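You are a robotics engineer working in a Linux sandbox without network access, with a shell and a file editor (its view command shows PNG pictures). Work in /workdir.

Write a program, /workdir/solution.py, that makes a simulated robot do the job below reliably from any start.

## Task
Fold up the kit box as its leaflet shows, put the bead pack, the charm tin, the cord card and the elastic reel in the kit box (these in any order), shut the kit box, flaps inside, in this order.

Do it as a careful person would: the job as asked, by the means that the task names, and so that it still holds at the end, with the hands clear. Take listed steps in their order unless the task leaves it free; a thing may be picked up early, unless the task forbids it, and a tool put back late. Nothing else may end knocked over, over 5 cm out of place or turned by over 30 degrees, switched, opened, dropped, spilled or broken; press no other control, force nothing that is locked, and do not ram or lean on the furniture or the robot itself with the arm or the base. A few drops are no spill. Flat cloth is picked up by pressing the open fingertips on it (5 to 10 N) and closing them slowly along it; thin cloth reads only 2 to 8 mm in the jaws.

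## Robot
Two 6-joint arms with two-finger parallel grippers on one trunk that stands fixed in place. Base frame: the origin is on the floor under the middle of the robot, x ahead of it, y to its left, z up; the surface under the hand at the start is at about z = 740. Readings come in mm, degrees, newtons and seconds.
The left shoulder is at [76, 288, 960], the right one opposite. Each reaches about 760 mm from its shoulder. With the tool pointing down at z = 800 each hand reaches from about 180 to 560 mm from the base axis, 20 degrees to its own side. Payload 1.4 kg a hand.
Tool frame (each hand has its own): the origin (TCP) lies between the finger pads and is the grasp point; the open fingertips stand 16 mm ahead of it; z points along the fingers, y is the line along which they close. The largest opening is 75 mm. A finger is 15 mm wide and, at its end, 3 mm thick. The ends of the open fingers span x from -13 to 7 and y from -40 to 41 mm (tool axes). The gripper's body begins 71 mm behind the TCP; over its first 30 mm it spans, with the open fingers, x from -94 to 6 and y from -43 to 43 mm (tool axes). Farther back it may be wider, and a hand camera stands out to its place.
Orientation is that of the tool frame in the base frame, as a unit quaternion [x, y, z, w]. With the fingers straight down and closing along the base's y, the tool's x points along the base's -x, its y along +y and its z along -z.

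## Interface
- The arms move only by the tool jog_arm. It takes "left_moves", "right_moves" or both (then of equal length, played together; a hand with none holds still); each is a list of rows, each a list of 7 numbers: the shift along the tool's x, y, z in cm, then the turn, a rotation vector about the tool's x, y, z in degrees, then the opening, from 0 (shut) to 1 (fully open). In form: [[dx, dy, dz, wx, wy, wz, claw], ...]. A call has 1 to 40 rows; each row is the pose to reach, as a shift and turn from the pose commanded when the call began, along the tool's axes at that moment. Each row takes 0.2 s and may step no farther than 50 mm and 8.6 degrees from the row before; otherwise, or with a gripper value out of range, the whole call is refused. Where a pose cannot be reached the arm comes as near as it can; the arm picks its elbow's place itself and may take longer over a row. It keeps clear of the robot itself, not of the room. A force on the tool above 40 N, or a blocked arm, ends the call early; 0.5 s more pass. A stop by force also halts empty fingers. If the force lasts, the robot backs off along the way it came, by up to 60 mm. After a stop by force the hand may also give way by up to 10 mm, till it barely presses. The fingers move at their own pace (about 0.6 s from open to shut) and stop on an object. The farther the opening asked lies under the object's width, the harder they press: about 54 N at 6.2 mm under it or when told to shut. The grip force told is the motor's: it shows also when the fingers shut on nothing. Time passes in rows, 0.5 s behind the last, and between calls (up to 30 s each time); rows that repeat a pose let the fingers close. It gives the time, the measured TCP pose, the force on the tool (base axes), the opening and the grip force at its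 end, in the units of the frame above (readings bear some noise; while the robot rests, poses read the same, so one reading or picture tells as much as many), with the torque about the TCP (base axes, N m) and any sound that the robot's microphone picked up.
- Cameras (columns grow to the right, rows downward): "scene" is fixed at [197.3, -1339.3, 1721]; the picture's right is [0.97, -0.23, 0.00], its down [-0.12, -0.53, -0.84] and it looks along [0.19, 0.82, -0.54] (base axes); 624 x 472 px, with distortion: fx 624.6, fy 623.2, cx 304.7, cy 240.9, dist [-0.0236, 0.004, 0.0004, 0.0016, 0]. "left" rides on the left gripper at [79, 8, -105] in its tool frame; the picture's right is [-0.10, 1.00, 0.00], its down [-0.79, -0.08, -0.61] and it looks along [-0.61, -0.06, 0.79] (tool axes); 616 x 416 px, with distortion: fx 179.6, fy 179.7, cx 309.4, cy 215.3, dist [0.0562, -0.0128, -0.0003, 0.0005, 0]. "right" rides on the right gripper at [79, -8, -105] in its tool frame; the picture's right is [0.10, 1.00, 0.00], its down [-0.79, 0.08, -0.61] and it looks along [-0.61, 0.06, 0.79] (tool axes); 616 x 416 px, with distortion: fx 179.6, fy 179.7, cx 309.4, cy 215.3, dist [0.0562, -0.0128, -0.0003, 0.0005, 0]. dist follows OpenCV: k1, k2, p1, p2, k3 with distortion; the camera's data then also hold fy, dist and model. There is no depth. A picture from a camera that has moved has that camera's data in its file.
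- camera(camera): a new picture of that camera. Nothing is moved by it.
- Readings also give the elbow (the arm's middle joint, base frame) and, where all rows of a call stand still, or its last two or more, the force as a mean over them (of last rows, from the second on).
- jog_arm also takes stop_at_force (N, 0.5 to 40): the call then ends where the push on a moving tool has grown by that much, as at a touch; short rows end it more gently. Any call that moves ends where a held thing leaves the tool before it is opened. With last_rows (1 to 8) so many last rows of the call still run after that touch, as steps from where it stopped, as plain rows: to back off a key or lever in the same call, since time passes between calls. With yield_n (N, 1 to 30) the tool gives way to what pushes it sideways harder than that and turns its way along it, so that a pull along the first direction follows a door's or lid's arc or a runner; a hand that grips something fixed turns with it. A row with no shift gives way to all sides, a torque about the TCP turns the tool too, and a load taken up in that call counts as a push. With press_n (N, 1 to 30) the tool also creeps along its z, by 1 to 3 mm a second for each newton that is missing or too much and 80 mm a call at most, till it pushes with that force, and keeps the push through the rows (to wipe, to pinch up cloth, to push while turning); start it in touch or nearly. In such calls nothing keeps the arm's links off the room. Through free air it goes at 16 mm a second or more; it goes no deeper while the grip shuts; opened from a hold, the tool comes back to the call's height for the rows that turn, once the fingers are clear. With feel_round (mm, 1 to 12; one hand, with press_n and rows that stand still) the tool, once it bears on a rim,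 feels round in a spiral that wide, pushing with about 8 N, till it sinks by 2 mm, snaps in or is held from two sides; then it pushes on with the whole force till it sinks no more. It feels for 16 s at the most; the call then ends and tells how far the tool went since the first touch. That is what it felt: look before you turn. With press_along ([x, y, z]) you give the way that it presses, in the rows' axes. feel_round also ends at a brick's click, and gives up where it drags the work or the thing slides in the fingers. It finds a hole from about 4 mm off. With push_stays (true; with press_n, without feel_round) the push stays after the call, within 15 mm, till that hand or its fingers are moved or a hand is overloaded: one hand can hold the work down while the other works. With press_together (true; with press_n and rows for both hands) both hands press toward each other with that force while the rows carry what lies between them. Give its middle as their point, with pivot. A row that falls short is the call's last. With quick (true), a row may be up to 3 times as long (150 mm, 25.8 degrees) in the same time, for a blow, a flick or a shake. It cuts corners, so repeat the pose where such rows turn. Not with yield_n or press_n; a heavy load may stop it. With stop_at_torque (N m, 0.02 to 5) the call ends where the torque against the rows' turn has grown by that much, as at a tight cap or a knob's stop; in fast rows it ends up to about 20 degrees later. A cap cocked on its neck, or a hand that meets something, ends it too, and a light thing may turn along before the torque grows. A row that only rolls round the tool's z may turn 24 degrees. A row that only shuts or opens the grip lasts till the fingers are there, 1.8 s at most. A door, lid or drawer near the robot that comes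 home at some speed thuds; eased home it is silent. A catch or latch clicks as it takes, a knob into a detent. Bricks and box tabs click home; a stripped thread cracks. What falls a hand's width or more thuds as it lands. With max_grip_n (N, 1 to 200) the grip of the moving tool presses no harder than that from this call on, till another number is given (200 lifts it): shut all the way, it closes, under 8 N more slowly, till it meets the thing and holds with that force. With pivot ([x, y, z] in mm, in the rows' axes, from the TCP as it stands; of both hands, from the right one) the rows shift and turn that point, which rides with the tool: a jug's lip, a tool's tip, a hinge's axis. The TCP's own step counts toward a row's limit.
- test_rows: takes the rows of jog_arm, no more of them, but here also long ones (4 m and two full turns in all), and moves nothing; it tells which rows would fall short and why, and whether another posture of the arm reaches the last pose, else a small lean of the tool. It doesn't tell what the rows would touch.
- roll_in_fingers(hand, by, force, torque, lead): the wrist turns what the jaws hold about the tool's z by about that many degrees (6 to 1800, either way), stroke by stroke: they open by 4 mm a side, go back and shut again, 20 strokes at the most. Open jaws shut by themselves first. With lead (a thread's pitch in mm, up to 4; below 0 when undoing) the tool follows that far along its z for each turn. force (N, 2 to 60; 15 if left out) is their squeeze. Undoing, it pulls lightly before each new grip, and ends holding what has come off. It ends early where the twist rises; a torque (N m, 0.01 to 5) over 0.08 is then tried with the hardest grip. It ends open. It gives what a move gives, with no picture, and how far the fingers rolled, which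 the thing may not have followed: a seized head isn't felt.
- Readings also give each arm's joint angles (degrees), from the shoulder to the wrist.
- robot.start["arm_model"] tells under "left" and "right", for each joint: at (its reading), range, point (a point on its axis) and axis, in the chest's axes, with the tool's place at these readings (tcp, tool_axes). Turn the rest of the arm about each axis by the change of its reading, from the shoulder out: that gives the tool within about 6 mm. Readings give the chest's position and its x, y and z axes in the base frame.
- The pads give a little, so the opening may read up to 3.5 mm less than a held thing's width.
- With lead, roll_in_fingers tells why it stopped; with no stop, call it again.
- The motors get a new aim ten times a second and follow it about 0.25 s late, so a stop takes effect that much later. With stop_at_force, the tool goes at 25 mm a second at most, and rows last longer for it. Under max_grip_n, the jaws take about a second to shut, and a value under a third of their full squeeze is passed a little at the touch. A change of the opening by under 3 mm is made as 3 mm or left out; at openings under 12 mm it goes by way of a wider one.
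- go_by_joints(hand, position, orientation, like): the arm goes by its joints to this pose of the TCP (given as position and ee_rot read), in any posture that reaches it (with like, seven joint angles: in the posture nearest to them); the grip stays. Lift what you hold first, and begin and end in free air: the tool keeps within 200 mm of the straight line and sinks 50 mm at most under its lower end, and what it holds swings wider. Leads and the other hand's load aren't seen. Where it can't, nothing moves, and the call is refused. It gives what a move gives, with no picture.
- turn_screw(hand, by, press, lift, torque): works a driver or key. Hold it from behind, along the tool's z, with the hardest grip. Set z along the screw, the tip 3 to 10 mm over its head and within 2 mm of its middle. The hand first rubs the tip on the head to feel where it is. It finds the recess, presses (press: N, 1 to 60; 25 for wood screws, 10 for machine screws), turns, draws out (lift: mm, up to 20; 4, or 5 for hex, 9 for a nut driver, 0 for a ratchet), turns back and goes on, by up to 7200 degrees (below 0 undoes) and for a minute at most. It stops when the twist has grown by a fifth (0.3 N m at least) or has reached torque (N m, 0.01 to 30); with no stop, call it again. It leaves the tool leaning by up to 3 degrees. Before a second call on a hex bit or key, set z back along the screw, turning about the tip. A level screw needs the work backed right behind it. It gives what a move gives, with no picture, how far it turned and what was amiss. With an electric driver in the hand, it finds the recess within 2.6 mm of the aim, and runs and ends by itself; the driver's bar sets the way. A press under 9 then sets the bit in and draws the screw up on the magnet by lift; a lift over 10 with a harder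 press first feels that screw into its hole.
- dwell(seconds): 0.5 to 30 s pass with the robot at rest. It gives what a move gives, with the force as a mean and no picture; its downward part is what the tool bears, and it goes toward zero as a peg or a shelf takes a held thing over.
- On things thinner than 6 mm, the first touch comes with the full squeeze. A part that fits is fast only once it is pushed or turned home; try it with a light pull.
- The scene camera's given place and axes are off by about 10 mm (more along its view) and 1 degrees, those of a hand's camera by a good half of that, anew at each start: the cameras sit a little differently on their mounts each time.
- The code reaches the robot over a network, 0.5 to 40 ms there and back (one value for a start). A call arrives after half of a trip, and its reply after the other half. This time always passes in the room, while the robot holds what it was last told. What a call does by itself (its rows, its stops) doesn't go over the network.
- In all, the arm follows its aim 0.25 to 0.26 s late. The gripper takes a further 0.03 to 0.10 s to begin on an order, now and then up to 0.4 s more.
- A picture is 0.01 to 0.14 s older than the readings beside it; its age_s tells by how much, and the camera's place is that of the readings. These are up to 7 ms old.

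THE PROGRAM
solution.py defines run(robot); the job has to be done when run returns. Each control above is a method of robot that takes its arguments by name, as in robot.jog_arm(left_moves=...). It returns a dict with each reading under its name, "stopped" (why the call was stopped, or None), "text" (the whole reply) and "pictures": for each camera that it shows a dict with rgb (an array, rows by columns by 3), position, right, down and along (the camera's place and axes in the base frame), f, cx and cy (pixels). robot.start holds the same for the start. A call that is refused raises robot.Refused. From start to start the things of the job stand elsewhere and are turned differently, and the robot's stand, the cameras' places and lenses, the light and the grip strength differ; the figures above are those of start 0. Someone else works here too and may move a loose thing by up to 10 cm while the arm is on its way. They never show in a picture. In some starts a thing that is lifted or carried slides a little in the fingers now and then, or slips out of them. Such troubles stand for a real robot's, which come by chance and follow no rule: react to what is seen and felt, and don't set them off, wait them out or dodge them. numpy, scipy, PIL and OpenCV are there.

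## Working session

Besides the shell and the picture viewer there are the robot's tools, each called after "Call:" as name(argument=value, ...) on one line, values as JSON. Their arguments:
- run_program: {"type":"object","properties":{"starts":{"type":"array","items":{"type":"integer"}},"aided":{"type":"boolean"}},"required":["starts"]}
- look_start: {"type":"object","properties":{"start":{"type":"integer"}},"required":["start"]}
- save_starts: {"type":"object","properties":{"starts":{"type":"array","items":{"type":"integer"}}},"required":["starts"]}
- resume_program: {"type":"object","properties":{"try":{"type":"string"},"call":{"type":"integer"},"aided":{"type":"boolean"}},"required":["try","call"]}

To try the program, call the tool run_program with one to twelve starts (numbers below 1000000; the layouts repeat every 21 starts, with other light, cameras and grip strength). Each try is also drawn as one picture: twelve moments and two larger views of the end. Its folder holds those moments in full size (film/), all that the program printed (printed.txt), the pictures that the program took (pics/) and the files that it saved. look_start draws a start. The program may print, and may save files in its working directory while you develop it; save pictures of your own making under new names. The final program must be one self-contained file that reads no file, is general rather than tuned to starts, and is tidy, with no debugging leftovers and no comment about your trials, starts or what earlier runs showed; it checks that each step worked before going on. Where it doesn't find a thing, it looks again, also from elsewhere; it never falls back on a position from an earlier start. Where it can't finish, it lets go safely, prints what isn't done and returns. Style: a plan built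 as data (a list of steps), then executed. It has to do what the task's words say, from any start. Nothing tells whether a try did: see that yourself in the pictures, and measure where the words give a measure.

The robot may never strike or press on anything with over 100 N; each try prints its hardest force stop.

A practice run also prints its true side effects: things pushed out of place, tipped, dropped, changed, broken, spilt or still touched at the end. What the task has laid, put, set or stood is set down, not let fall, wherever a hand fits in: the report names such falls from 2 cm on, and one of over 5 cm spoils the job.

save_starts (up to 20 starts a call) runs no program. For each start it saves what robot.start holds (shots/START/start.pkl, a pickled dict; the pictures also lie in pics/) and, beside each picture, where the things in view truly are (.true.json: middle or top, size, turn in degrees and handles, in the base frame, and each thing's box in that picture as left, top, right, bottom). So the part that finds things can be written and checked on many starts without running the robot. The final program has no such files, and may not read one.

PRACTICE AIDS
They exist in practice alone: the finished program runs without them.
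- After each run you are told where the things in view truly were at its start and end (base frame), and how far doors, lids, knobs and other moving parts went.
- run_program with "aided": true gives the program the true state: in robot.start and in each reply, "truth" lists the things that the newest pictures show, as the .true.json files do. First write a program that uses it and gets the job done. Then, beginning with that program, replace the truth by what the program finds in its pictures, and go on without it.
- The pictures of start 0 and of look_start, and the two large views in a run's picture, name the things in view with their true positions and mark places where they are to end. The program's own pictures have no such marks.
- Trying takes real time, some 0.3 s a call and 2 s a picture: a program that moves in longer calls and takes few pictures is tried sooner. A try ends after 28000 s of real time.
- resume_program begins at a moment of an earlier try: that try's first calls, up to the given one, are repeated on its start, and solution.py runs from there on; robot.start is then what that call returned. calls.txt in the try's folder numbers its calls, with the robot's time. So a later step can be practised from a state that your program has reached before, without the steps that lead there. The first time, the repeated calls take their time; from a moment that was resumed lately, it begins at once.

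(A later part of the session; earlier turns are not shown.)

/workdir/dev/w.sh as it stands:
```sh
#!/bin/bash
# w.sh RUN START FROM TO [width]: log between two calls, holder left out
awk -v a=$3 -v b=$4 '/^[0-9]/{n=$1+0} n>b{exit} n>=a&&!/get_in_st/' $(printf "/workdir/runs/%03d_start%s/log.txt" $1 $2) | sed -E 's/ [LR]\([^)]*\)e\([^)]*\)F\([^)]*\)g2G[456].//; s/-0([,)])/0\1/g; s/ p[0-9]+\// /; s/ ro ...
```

View /workdir/v/c350.png

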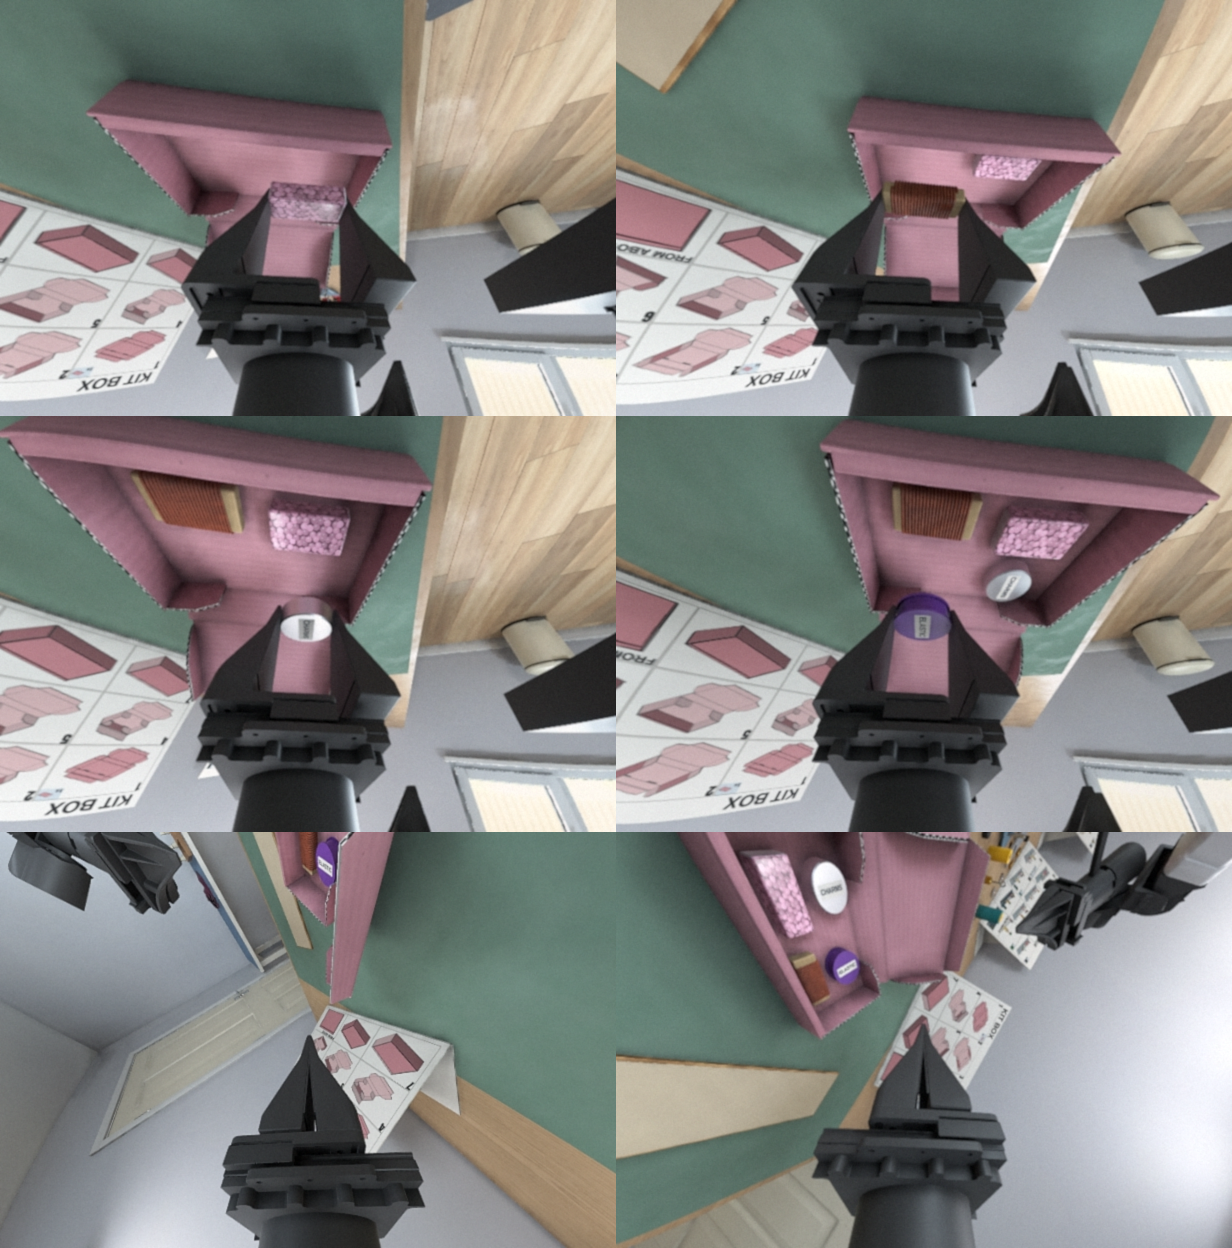

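```bash
cd /workdir && cat dev/placed.py | cut -c1-240; grep -n "^def grasp" -A8 src/g_strokes.py; grep -n "def own_gripper" -A22 src/c_vision.py; grep -n "def camera" -A6 src/c_vision.py;  grep -n "def tool" -A8 src/c_vision.py; bash dev/w.sh 105 341 432 450 170
```

```text
"where the goods were set down, in the box frame: placed.py RUNS"
import re,glob,sys,numpy as np
K={'pack':'bead pack','card':'cord card','tin':'charm tin','reel':'elastic reel'};R={k:[] for k in K}
for r in sys.argv[1:]:
    for d in sorted(glob.glob(f'runs/{int(r):03d}_start*')):
        try: L=open(d+'/log.txt').read().split('\n')
        except: continue
        pos={};box=None;team=''
        for l in L:
            if m:=re.search(r'spot (\w+ \w+) .*true ([-\d,]+)',l): pos.setdefault(m[1],np.array(m[2].split(','),float)[:2])
            if m:=re.search(r'place\(([-\d,]+)\) off\(([-\d,]+);([-\d.]+)',l): box=np.array(m[1].split(','),float);off=np.array(m[2].split(','),float)
            if m:=re.search(r"team@\d+ \[\('(.)', \[(\d+), (\d+)\]\)\]",l): team=f'{m[1]}{m[2]}'
            for k,x in re.findall(r'MOVED +(?:m )?(pack|card|tin|reel)\(([-\d,]+)\)',l):
                if K[k] not in pos: continue
                x=np.array(x.split(','),float);pos[K[k]]=pos[K[k]]+x
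                if np.hypot(*x)>60 and 'set_down' in l:
                    a=np.radians(box[2]);v=pos[K[k]]-box[:2];v=np.array([v@(np.cos(a),np.sin(a)),v@(-np.sin(a),np.cos(a))])-off[:2]
                    if abs(v).max()<80: R[k].append((team,d[-3:],*v))
for k,A in R.items():
    for t in sorted({a[0] for a in A}):
        B=np.array([a[2:] for a in A if a[0]==t]);print(k,t,len(B),'mean',B.mean(0).round(),'sd',B.std(0).round(1),'min',B.min(0).round(),'max',B.max(0).round())
108:def grasp(camera, pitch, point=(0, 0), foot=0.0):
109-    """Fingers round a good that stands at a point."""
110-    offset = (9 * sin(pitch - 21) - 5) * np.array([cos(camera), sin(camera)])
111-    return reach([*(point - offset), foot + 3.5], facing(camera, pitch))
112-
113-
114-def side_grips():
115-    """Ways to slide the box by its left side without touching the ears."""
116-    ears = card_points({"left side": 90, "left front ear": 90, "left back ear": 90}, ["left side"])
190:    def own_gripper(self, picture):
191-        """The pixels that the gripper under the camera covers."""
192-        half = picture.gap / 2
193-        finger = [(x, half + y, z) for x, y, z in ((8, -2, 18), (8, 5, 18), (-8, -2, 18), (-8, 5, 18),
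194-                                                   (8, -2, -71), (8, 26, -71), (-94, -2, -71), (-94, 26, -71))]
195-        mask = np.zeros(picture.mat.shape, "u1")
196-        for corners in (finger, np.array(finger) * (1, -1, 1), grid((-96, 12), (-46, 46), (-62, -101))):
197-            pixels = picture.project(self.mount(picture.hand), np.array(corners, float))
198-            cv2.fillConvexPoly(mask, cv2.convexHull(pixels[np.isfinite(pixels[:, 0])].astype("i4")), 1)
199-        return mask > 0
200-
201-    def box(self):
202-        lift, nod, roll = self.x[self.TILT]
203-        return on_table(self.place) @ pose(turn(X, nod) @ turn(Y, roll), lift * Z)
204-
205-    def panels(self, angles=None):
206-        return self.box() @ np.array(list(fold({**self.angles, **(angles or {})}).values()))
207-
208-    def outline(self, picture, places, chosen):
209-        """The rim points of chosen panels at which the picture should show the pink ending."""
210-        camera = self.camera(picture)
211-        eye, keep = camera[:3, 3], chosen[RIM_OWNER]
212-        owners, cut = RIM_OWNER[keep], RIM_CUT[keep]
187:    def camera(self, picture):
188-        return self.tool(picture.hand, picture.q) @ self.mount(picture.hand)
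189-
190-    def own_gripper(self, picture):
191-        """The pixels that the gripper under the camera covers."""
192-        half = picture.gap / 2
193-        finger = [(x, half + y, z) for x, y, z in ((8, -2, 18), (8, 5, 18), (-8, -2, 18), (-8, 5, 18),
173:    def tool(self, hand, q):
174-        """The tool's true pose at these joint readings."""
175-        x = self.x
176-        return shift(*x[self.BASE[hand]]) @ tool_at(hand, q + x[self.OFFSET[hand]] + x[self.DRIFT[hand]])
177-
178-    def joints(self, hand, T):
179-        """The joint readings at which the tool truly has these poses."""
180-        x = self.x
181-        return joints_for(hand, shift(*-x[self.BASE[hand]]) @ T) - x[self.OFFSET[hand]] - x[self.DRIFT[hand]]
433 take/travel L(-49,125,197)e(0,-1,-2)g40 R(29,-340,107)e(-1,1,2)g74
434 seen_from/go_to R(26,-343,92)e(-3,-2,-2)g74
   spot bead pack 330,-174,133 s0.88 true 334,-168,-47
436 seen_from/go_to R(25,-348,49)e(-5,-2,-2)g74
   spot bead pack 329,-173,135 s0.88 true 334,-168,-47
438 take/go_to R(25,-347,27)e(-4,-2,-2)g74
439 take R(24,-348,5)e(-9,-5,5)F(0,0,-2)g74
   spot bead pack 331,-171,133 s0.89 true 334,-168,-47
440 take R(33,-341,20)e(-1,0,3)g74
441 take R(31,-343,5)e(-3,-2,-1)g74
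442 take R(31,-343,5)e(-3,-2,-1)g58G15
443 p2176 R(30,-344,68)e(-1,-1,2)g58G15
444 travel L(-91,223,198)e(1,-3,-2)g40 R(-43,-31,65)e(-2,-3,0)g58G16
   look@445 ok n1 fit51,72 place(378,165,-15) off(2,1,0;0.9)
446 p2181 R(-41,-32,55)e(0,-4,0)g58G15
447 set_down R(-42,-30,11)e(-1,-2,-1)g58G15
448 set_down R(-41,-28,4)e(-2,-3,1)F(0,0,-2)g58G14
449 set_down R(-42,-30,4)e(0,-2,0)g66 MOVED  pack(-6,321)
450 set_down/rise R(-40,-32,99)e(2,-2,-1)g66
== 12 put the cord card in the box @450 725s real 1396s
   team@450 [('r', [270, 21])] margin 10
```

```bash
cd /workdir && cmp solution.py dev/bak/solution109.py && echo same; wc solution.py src/*.py; python3 dev/lint.py
```

```text
same
  2360  14201 116145 solution.py
   234   1244   8252 src/a_geometry.py
   128    663   5474 src/b_card.py
   384   2465  20452 src/c_vision.py
   252   1625  13644 src/d_motion.py
   125    862   6352 src/e_scene.py
   161   1080   8509 src/f_planner.py
   132    924   6213 src/g_strokes.py
   260   1479  13011 src/h_job.py
   684   3859  34238 src/i_steps.py
  4720  28402 232290 total
unused in teams job
undefined set()
blank-line oddities [] 2360 lines
```

```bash
cd /workdir && grep -n "^class \|^def " src/i_steps.py && sed -n '/^class Pack/,/^class RaiseLid/p' src/i_steps.py | head -190
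```

```text
3:class Step:
27:class FoldUp(Step):
110:class FoldEar(Step):
130:class FoldBackEar(FoldEar):
150:class FoldFrontEar(FoldEar):
173:class LockFront(Step):
339:class RaiseLid(Step):
375:class Pack(Step):
524:class Shut(Step):
651:def attempt(job, steps):
672:def run(robot):
class Pack(Step):
    """Take a good from where it lies and set it down on the box's floor."""
    stayed = False      # after a miss it was found at the same place, so it may be glare that hides it from close by

    def __init__(self, name):
        self.name, self.good, self.title = name, GOODS[name], f"put the {name} in the box"

    def span(self, camera):
        """The good's size along the jaws, with the camera at a bearing from its length."""
        return self.good.length if camera % 180 else self.good.width

    def obstacles(self):
        """Points on the card and on the goods that are packed before this one."""
        points = [self.card()]
        for good in (step.good for step in PLAN[:PLAN.index(self)] if isinstance(step, Pack)):
            top = patch(np.subtract(good.slot, 40), np.add(good.slot, 40), 4, 3 + good.height - TABLE)
            points.append(top[good.distance(top, (*good.slot, 0), good.length) < 0])
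        return np.vstack(points)

    def best_pick(self, job, hand, camera, pitch):
        """The best grasp that can end with this attitude in the box, and its margin."""
        place, span = job.table.goods[self.name], self.span(camera)
        points = apply(inverse(on_table(place)) @ on_table(job.tracker.place), self.obstacles())
        cameras = camera + np.arange(0, 360, 20 if self.good.round else 180)
        keys, rated = [((0, 0), job.table.foot(place))], [(None, -np.inf)]
        for play in (24, 10):
            picks = parts(hand, grasp, keys, cameras, [pitch], gap=min(span + play, OPENING))
            rated += [(pick, job.planner.margin(pick, on_table([place]), self.name)[0] + pick.cost - 4 * (play < 24))
                      for pick in clear_of(points[norm(points) < 250], picks, 0)]
        return max(rated, key=lambda pair: pair[1])

    def teams(self, job):
        if self.name not in job.table.goods:
            self.find(job)
        teams, points = [], self.obstacles()
        for hand, camera in itertools.product(("right", "left"), (180, 270, 0, 90)):
            drops = parts(hand, grasp, [(self.good.slot, 3.0)], [camera], (21, 12, 30, 38), gap=self.span(camera) + 6)
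            for drop in clear_of(points, drops, 0):
                drop.cost += np.clip(7 - self.best_pick(job, hand, *drop.stroke.args)[1], 0, 50)
                drop.cost += (self.span(camera) > 50) + 2 * (hand == "left") + 2 * (not clear_of(points, [drop], 6))
                teams.append((drop,))
        return teams

    def find(self, job):
        """Look for the good all over the mat, from one pair of poses after another, and for the rest on the way."""
        job.table.goods.pop(self.name, None)
        for views in SURVEY:
            pictures = job.view(views)
            for name, place in job.table.goods.items():
                if not job.spot(name, pictures, place):
                    job.spot(name, pictures)
            if job.spot(self.name, pictures):
                return
        raise Failed("it is not to be seen")

    def take_stock(self, job):
        goods = job.table.goods
        before = goods.get(self.name, np.full(3, np.inf))
        job.review({})
        self.find(job)
        self.stayed = norm((goods[self.name] - before)[:2]) < 15
        x, y, _ = apply(inverse(job.arms.frame), [*goods[self.name][:2], TABLE])
        inside = abs(x) < 85 and abs(y) < 52
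        if inside:
            del goods[self.name]
        return inside

    def over(self, job, pick, place, height):
        return inverse(job.arms.frame) @ on_table(place) @ pick.stroke((0, 0), job.table.foot(place) + height)

    @staticmethod
    def headway(job, T, least):
        """How high a hand has to go between a pose and the box's floor; the lid may be in between."""
        return least if tip_of(T)[1] < 60 else job.headroom()

    def take(self, job, pick):
        """Look at the good on the way down, feel how high it stands, and shut the fingers on it low down."""
        arms, goods, hand, name = job.arms, job.table.goods, pick.hand, self.name
        first, pictures = goods[name], []

        def over(height):
            return self.over(job, pick, goods[name], height)

        def go_to(height, gap):
            if norm(goods[name][:2] - first[:2]) > 35:
                raise Failed("it has been moved")
            arms.go({hand: over(height)}, gap={hand: gap}, mm=15, hold=1)

        def seen_from(height, *distances):
            go_to(height, OPENING)
            pictures[:] = [arms.picture(hand)]
            return any(job.spot(name, pictures, goods[name], within=mm) for mm in distances)

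        high = self.headway(job, over(0), 95)
        arms.rise(hand, height=max(high, self.headway(job, arms.pose(hand), 100)))
        arms.rise(OTHER[hand], height=job.headroom())
        arms.travel({hand: over(high), OTHER[hand]: None}, gap={hand: OPENING})
        if not (seen_from(85, 60, 130) and (seen_from(42, 60) or seen_from(85, 60, 130)) or self.stayed):
            raise Failed("it is gone")
        go_to(20, pick.gap)
        lag = arms.lag(hand) * (1, 1, 0)
        arms.go({hand: shift(*lag) @ over(-9)}, {hand: -1.5 * Z}, mm=6, hold=1)
        higher = arms.tip(hand)[2] - job.table.foot(goods[name]) - HALF_CARD
        if higher > 12:
            raise Failed("a finger stands on something")
        job.spot(name, pictures, goods[name], higher)
        arms.go({hand: shift(*lag) @ over(higher + 10)}, mm=6)
        arms.go({hand: shift(*lag) @ over(higher - 1.5)}, mm=4, hold=1)
        arms.go({hand: arms.aim(hand)}, gap={hand: 0.0}, hold=6, max_grip_n=16)
        return goods.pop(name)

    @staticmethod
    def set_down(arms, hand, T):
        arms.go({hand: shift(z=6) @ T}, mm=12)
        arms.go({hand: shift(*np.clip(1.5 * arms.lag(hand), -6, 6)[:2], -4) @ T}, {hand: -1.5 * Z}, mm=3, hold=1)
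        held = arms.gap(hand)
        arms.go({hand: arms.pose(hand)}, gap={hand: held + 9}, hold=3, max_grip_n=200)
        arms.rise(hand, height=100)
        return held

    def perform(self, job, drop):
        arms, hand, (camera, pitch) = job.arms, drop.hand, drop.stroke.args

        def check(gap):
            if abs(gap - self.span(camera)) > 7:
                raise Failed("it is not between the fingers")

        pick = self.best_pick(job, hand, camera, pitch)[0]
        if pick is None:
            raise Failed("there is no room for the fingers")
        source = self.take(job, pick)
        check(arms.gap(hand))
        try:
            high = self.headway(job, arms.pose(hand), 62)
            arms.go({hand: self.over(job, pick, source, high - BOARD.height)}, mm=20)
            check(arms.gap(hand))
            arms.travel({hand: drop.stroke(self.good.slot, high), OTHER[hand]: None})
            check(arms.gap(hand))
            job.look_again(hand)
            arms.go({hand: drop.stroke(self.good.slot, 52)}, mm=10, hold=1)
            check(self.set_down(arms, hand, drop.stroke(self.good.slot, 3)))
        except Failed:
            if arms.laden(hand):
                arms.rise(hand, height=job.headroom())
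                arms.travel({hand: self.over(job, pick, source, 64)})
                self.set_down(arms, hand, self.over(job, pick, source, 0))
            raise


class Shut(Step):
    """Push the lid over, steer its flap behind the front wall with a finger, and press it down."""
    title, result = "shut the box", {"back wall": 90, "lid": 90, "flap": 90}
    ranges = {"back wall": np.arange(26, 95, 4), "lid": np.arange(0, 101, 4)}
    RADIUS, SPRUNG = 60.0, {"back wall": 50, "lid": 48, "flap": 58}     # where it is pushed; how it stands if let go
    AJAR, DOWN = 148, 174                                               # the two creases' bend: wings in; looks shut
    more = 0                                                            # how much deeper the finger goes after a miss

    def find_teams(self):
        pushers = parts("left", on_lid, [(37, 3, self.RADIUS, 60, 20), (90, 40, self.RADIUS, 40),
                                         (90, 65, self.RADIUS, 35), (90, 90, self.RADIUS, 35)], (15, 28, 0), (1,))
        guides = parts("right", before_box, [(-45, 43, 60), (-45, 43, 60), (-96, 59, 13), (-50, 51, 13)],
                       (14, 22, 30), (-1,))
        return pairs(pushers, guides)

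    @staticmethod
    def press(job, stroke, aside):
        """Press the lid down, while the other hand steps aside; gives whether the lid is felt to lie on the walls."""
        job.arms.go({"left": stroke(174), **aside}, push={"left": (0, -2, -5)}, mm=8)
        if job.arms.tip("left")[2] < 54.5:
            job.steer({"left": stroke(179)}, 3, most=(2, 2.5, 8))
        return job.arms.tip("left")[2] < 50.5

    @staticmethod
    def sweep(job, stroke, front):
        """Turn the flap in till it hangs down, letting the lid up meanwhile so that the flap clears the wall."""
        arms, steer = job.arms, partial(job.steer, most=(4, 6, 9))
        arms.go({"right": front(-98, 59, 13)}, mm=12)
        arms.go({"left": stroke(156)}, push={"left": (0, -1, -2)}, mm=5)
        steer({"left": stroke(158), "right": front(-94, 59, 13)}, 2)
        for raised, y, z, force in ((158, -78, 59, 0), (156, -72, 57, 0.4), (153, -66, 55, 0.6), (152, -59, 54, 0.6),
                                    (152, -52, 53, 0.5)):
            steer({"left": stroke(raised), "right": front(y, z, 13)}, ahead={"right": force * Y})
        for _ in range(5):
            steer({"left": stroke(152), "right": front(-46, 53, 13)})
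            if arms.lag("right")[1] < 2.5:
                break

    @staticmethod
    def lift_out(job, front, force):
        """Draw the right finger straight up from behind the wall, while the left one holds the lid."""
```

```bash
cd /workdir && cat src/h_job.py
```

```text
# ---------------------------------------------------------------- what the steps share

SURVEY = [      # for each hand: where its tip is, and its attitude
    {"left": ((380, 230, 900), (90, 10, 0, 1)), "right": ((360, -170, 900), (-90, 10, 0, -1))},
    {"left": ((470, 190, 850), (90, 35, 15, 1)), "right": ((440, -40, 860), (-90, 35, 15, -1))},
    {"left": ((400, 200, 860), (170, 15, 10, -1)), "right": ((430, -120, 850), (-170, 15, 10, 1))},
    {"left": ((430, 170, 860), (50, 10, 20, 1)), "right": ((400, -130, 880), (-50, 25, 15, -1))},
]


class Job:
    """The robot, what it knows of the scene, and the skills that several steps use."""

    def __init__(self, robot):
        self.tracker = Tracker(robot.start)
        self.arms = Arms(robot, self.tracker)
        self.table = self.planner = None

    # -- looking

    def survey(self):
        """Look round from several poses: find the box, the arms' errors, the mat and the goods."""
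        arms, tracker = self.arms, self.tracker
        pictures = [arms.picture(hand) for hand in HANDS]
        for views in SURVEY:
            pictures += self.view(views)
        for picture in pictures:
            tracker.use_fingertips(picture)
        tracker.expect_place((450, 100, 0))
        if not self.search(pictures, 192, 180):
            raise Failed("the blank is not to be seen")
        self.table = Table(tracker, pictures)
        self.planner = Planner(tracker, self.table)
        for name in GOODS:
            self.spot(name, pictures)

    def view(self, views):
        """Pictures from poses in the base frame; fingers that are empty open."""
        self.arms.rise(*HANDS, height=self.headroom())
        lift = shift(z=max(0.0, self.headroom() - 110))
        self.arms.travel({hand: inverse(self.arms.frame) @ lift @ reach(point, attitude(*way))
                          for hand, (point, way) in views.items()},
                         gap={hand: OPENING for hand in views if not self.arms.laden(hand)})
        return [self.arms.picture(hand) for hand in views]

    def take_in(self, pictures, place, mm, unknown=(), roughly=False):
        """Fit the box, believed near a place, to pictures; unless most of them fit, nothing is kept."""
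        tracker, fits = self.tracker, []
        before = tracker.x.copy(), tracker.P.copy()
        tracker.expect_place(place, mm, mm / 2)
        for picture in pictures:
            tracker.move_on(picture)
            begin = next(tracker.candidates([picture], 48, 16)) if roughly else None
            fits.append(tracker.update(picture, unknown, begin))
        if np.mean(fits) < (0.7 if len(fits) > 2 else 0.5):
            tracker.x, tracker.P = before
            return False
        self.arms.frame = on_table(tracker.place)
        return True

    def search(self, pictures, mm, degrees, unknown=()):
        places = self.tracker.candidates(pictures[:2], mm, degrees)
        return any(self.take_in(pictures, place, 30, unknown, roughly=True) for place in places)

    def look(self, *hands, mm=4.0, unknown=(), settles=lambda pictures: True):
        """Find the box from where the hands are.  If that does not settle it, look from elsewhere and come back."""
        arms, found = self.arms, False
        poses = {hand: arms.frame @ arms.aim(hand) for hand in HANDS}
        gaps = {hand: arm.gap for hand, arm in arms.arm.items()}
        for views in [None, *SURVEY]:
            pictures = self.view(views) if views else [arms.picture(hand) for hand in hands]
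            spread = (128, 48) if views else (32, 16)
            if self.take_in(pictures, self.tracker.place, mm, unknown) or self.search(pictures, *spread, unknown):
                found = True
                if settles(pictures):
                    break
        if not found:
            raise Failed("the box is not to be seen")
        if views:
            poses = {hand: inverse(arms.frame) @ T for hand, T in poses.items()}
            arms.travel({hand: self.clear_above(T) for hand, T in poses.items()}, gap=gaps)

    def look_again(self, *hands):
        """Make sure that the box has stayed under the hands."""
        place = self.tracker.place
        self.look(*hands)
        if norm((self.tracker.place - place) * (1, 1, 3)) > 30:
            raise Failed("the box is not where it was")

    def measure(self, ranges, mm=4.0):
        """Look how some creases stand, given the angles to try for each, till one choice clearly fits best."""
        trials = grid(*ranges.values())
        scores = np.zeros(len(trials))

        def settles(pictures):
            scores[:] += sum(self.tracker.agreement(picture, ranges, trials) for picture in pictures)
            best = trials[scores.argmax()]
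            self.tracker.expect_angles(dict(zip(ranges, best)), 3.0)
            return (scores[abs(trials - best).max(1) > 11] < scores.max() - 1.5).all()

        self.look(*HANDS, mm=mm, unknown=ranges, settles=settles)
        return self.tracker.angles

    def review(self, ranges):
        """Raise the hands and see how things stand."""
        self.arms.rise(*HANDS, height=self.headroom())
        return self.measure(ranges) if ranges else self.look(*HANDS)

    def spot(self, name, pictures, near=None, higher=0.0, within=60.0):
        """Look for a good in pictures, near a place or all over the mat, and note where it is."""
        table = self.table
        low, high = (table.low, table.high) if near is None else (near[:2] - within, near[:2] + within)
        foot = BOARD.height if near is None else table.foot(near)
        place = find_good(self.tracker, pictures, GOODS[name], low, high, foot + higher)
        if place is not None:
            table.goods[name] = place
        return place is not None

    # -- moving

    def headroom(self):
        return max(card_points(self.tracker.angles)[:, 2].max() + 55, 95.0)

    def clear_above(self, T):
        """A pose, raised till it clears the box."""
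        return shift(z=max(self.headroom() - tip_of(T)[2], 0.0)) @ T

    def approach(self, goals, gap=None):
        """Bring hands over poses, with shut fingers unless told, and look at the box from there."""
        self.arms.rise(*HANDS, height=self.headroom())
        self.arms.travel({hand: self.clear_above(goals[hand]) if hand in goals else None for hand in HANDS},
                         gap={**dict.fromkeys(goals, 0.0), **(gap or {})})
        self.look_again(*goals)

    def hold(self, holder, force):
        """Press the card onto the table."""
        self.arms.go({holder.hand: holder.stroke(10.0)})
        self.arms.go({holder.hand: holder.stroke()}, {holder.hand: -1.5 * Z}, mm=5)
        for share in (0.6, 1.0):
            self.arms.go({holder.hand: holder.stroke()}, {holder.hand: -share * force * Z}, hold=1)

    def grip(self, hand, T, name):
        """Shut the fingers on a panel."""
        self.arms.go({hand: T}, gap={hand: 0.0}, hold=4, max_grip_n=200)
        if not 0.6 < self.arms.gap(hand) < 6:
            raise Failed(f"the {name} is not between the fingers")

    def braced(self, hand, path, push, **options):
        """Take a hand through poses with a push, while the other one, which holds the box, bears half of it."""
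        arms, other = self.arms, OTHER[hand]
        counter = np.r_[-0.5 * push[:2], arms.push(other)[2]]
        arms.go({hand: path, other: arms.aim(other)}, push={hand: push, other: counter}, **options)

    def follow(self, hand, stroke, contact, force, begin, end, gap=None, between=None, step=13.0):
        """Push along a stroke, the harder the more the hand lags; gives how far it got.

        For each stage of the stroke, `contact` tells the point that is pushed and which way, and `force` how hard.
        """
        arms, at, stalls, extra, aside = self.arms, begin, 0, 0.0, 0.0
        for _ in range(30):
            aim = min(at + step, end)
            point, way = contact(aim)
            way = unit(way + contact(at)[1])
            across = unit(np.cross(way, np.cross(contact(at + 30)[1], contact(at - 30)[1])))
            self.braced(hand, stroke(aim), (force(aim) + extra) * way + aside * across,
                        gap=gap and {hand: gap(aim)}, mm=6, gradually=True)
            if between:
                between()
            got = apply(arms.pose(hand) @ inverse(stroke(aim)), point)
            stages = np.arange(at - 20, aim + 25)
            reached = stages[np.argmin([norm(contact(stage)[0] - got) for stage in stages])]
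            stalls = stalls + 1 if reached < at + step / 4 and extra >= 6 else 0
            soft = arms.compliance(hand)
            extra = np.clip(extra + 1.1 * (point - got) @ way / (way @ soft @ way) + 0.2, -2, 6)
            aside = np.clip(aside + 0.45 * (contact(reached)[0] - got) @ across / (across @ soft @ across), -3, 3)
            at = reached
            if at > end - 4 or stalls > 1:
                break
        return at

    def steer(self, goals, times=1, most=(14, 14, 14), ahead=None):
        """Move to poses against whatever resists, by adding to the pushes what is missing and what lies ahead."""
        arms = self.arms
        pushes = {hand: arms.push(hand) + (ahead or {}).get(hand, 0.0) for hand in goals}
        for _ in range(times):
            for hand in goals:
                missing = arms.lag(hand) * (0.3, 0.9, 0.9) / np.diag(arms.compliance(hand))
                pushes[hand] = np.clip(pushes[hand] + missing, np.negative(most), most)
            arms.go(goals, push=pushes, mm=5, hold=1)

    def ease(self, *hands):
        """Take the load off hands where they are."""
        self.arms.go({hand: self.arms.pose(hand) for hand in hands})

    def let_go(self):
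        """Open the fingers that may hold something, and raise both hands clear."""
        arms = self.arms
        wider = {hand: np.interp(arms.gap(hand), [0.5, 1, 6, 10], [0, 16, 22, 40]) + arms.gap(hand) for hand in HANDS}
        arms.go({hand: arms.pose(hand) for hand in HANDS}, gap=wider, hold=3, max_grip_n=200)
        arms.rise(*HANDS, height=self.headroom())
        arms.get_in_step()

    # -- sliding the box to where a step can be done

    def pinch(self, grip):
        """Take a side between the fingers, which sets it upright."""
        arms, hand, side = self.arms, grip.hand, f"{grip.stroke.args[0]} side"
        out = np.clip(25 * cos(self.tracker.angles[side]), 0, 15)
        arms.go({hand: [shift(z=35) @ grip.stroke(out), grip.stroke(out)]}, mm=20)
        self.grip(hand, grip.stroke(), side)
        self.tracker.expect_angles({side: 88})

    def carry(self, grip, path):
        arms, hand = self.arms, grip.hand
        self.approach({hand: grip.stroke()}, gap={hand: 48})
        self.pinch(grip)
        arms.go({hand: list(inverse(arms.frame) @ on_table(path[1:]) @ shift(z=2) @ grip.stroke())}, mm=18, degrees=5)
        arms.frame = on_table(path[-1])
        arms.go({hand: grip.stroke()})
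        arms.go({hand: grip.stroke()}, gap={hand: 24}, hold=2)

    def drag(self, team, path, force=7.0):
        arms = self.arms
        self.approach({part.hand: part.stroke() for part in team})
        arms.go({part.hand: part.stroke(10.0) for part in team})
        arms.go({part.hand: part.stroke() for part in team}, push=dict.fromkeys(HANDS, -force * Z), mm=5)
        frames = inverse(arms.frame) @ on_table(path)
        for k in range(0, len(path) - 1, 2):
            paths = {part.hand: list(frames[k:k + 3] @ part.stroke()) for part in team}
            ways = {hand: tip_of(poses[-1]) - tip_of(poses[0]) for hand, poses in paths.items()}
            pushes = {hand: force * (0.55 * way / max(norm(way), 12) - Z) for hand, way in ways.items()}
            arms.go({hand: poses[1:] for hand, poses in paths.items()}, push=pushes, mm=10, degrees=4)
        arms.go({hand: arms.pose(hand) for hand in HANDS}, push=dict.fromkeys(HANDS, -2 * Z))

    def make_ready(self, steps):
        """Choose the team for the first of these steps, after sliding the box to a better place if need be."""
        planner, tracker = self.planner, self.tracker
        for _ in range(7):
            team, margin = planner.choose(steps[0].teams(self))
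            if margin >= ENOUGH:
                return team
            standing = tracker.angles["left side"] > 55
            grips = side_grips() if standing else flat_grips()
            path = planner.route(grips, (step.teams(self) for step in steps))
            if len(path) < 2:
                break
            grip, path = planner.leg(grips, path)
            if standing:
                self.carry(*grip, path)
            else:
                self.drag(grip, path)
            tracker.expect_place(path[-1])
            self.arms.rise(*HANDS, height=self.headroom())
            self.look(*(part.hand for part in grip), mm=15)
        team, margin = planner.choose(steps[0].teams(self))
        if margin < -2:
            raise Failed("there is no place at which the hands can do it")
        return team
```

```bash
cd /workdir && sed -n '/^def find_good/,$p' src/c_vision.py | head -150; grep -n "GOODS" -A8 src/b_card.py | head -60; ls; ls dev | head -100
```

```text
dev
log.txt
pics
runs
shots
solution.py
src
start0
v
b.py
ba.py
bak
body.py
body2.py
cal19.pkl
cal19b.pkl
cases.pkl
close.pkl
colr.pkl
conv.py
cordpx.pkl
dry.py
ds.py
e1.py
e10.py
e11.py
e12.py
e13.py
e14.py
e15.py
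e16.py
e17.py
e18.py
e19.py
e2.py
e20.py
e21.py
e22.py
e23.py
e24.py
e25.py
e26.py
e27.py
e28.py
e29.py
e3.py
e30.py
e31.py
e32.py
e33.py
e34.py
e35.py
e36.py
e37.py
e38.py
e39.py
e4.py
e5.py
e6.py
e7.py
e8.py
e9.py
ears.py
ed.py
ends.py
feats.pkl
flat.py
flats.py
inbox.py
kin.py
last.sh
lay.py
ld.py
lf.sh
lf2.sh
lg.sh
lib0.py
lib1.py
lint.py
looks.pkl
looks0.pkl
mk.py
model.py
mont.py
ops.py
ov.py
p1.py
p10.py
p11.py
p2.py
p3.py
p4.py
p5.py
p6.py
p7.py
p8.py
p9.py
pic.py
placed.py
probe.py
rect.py
rig2.py
rig3.py
rollstat.py
show.py
sl.sh
sm.sh
spots.pkl
st.py
```

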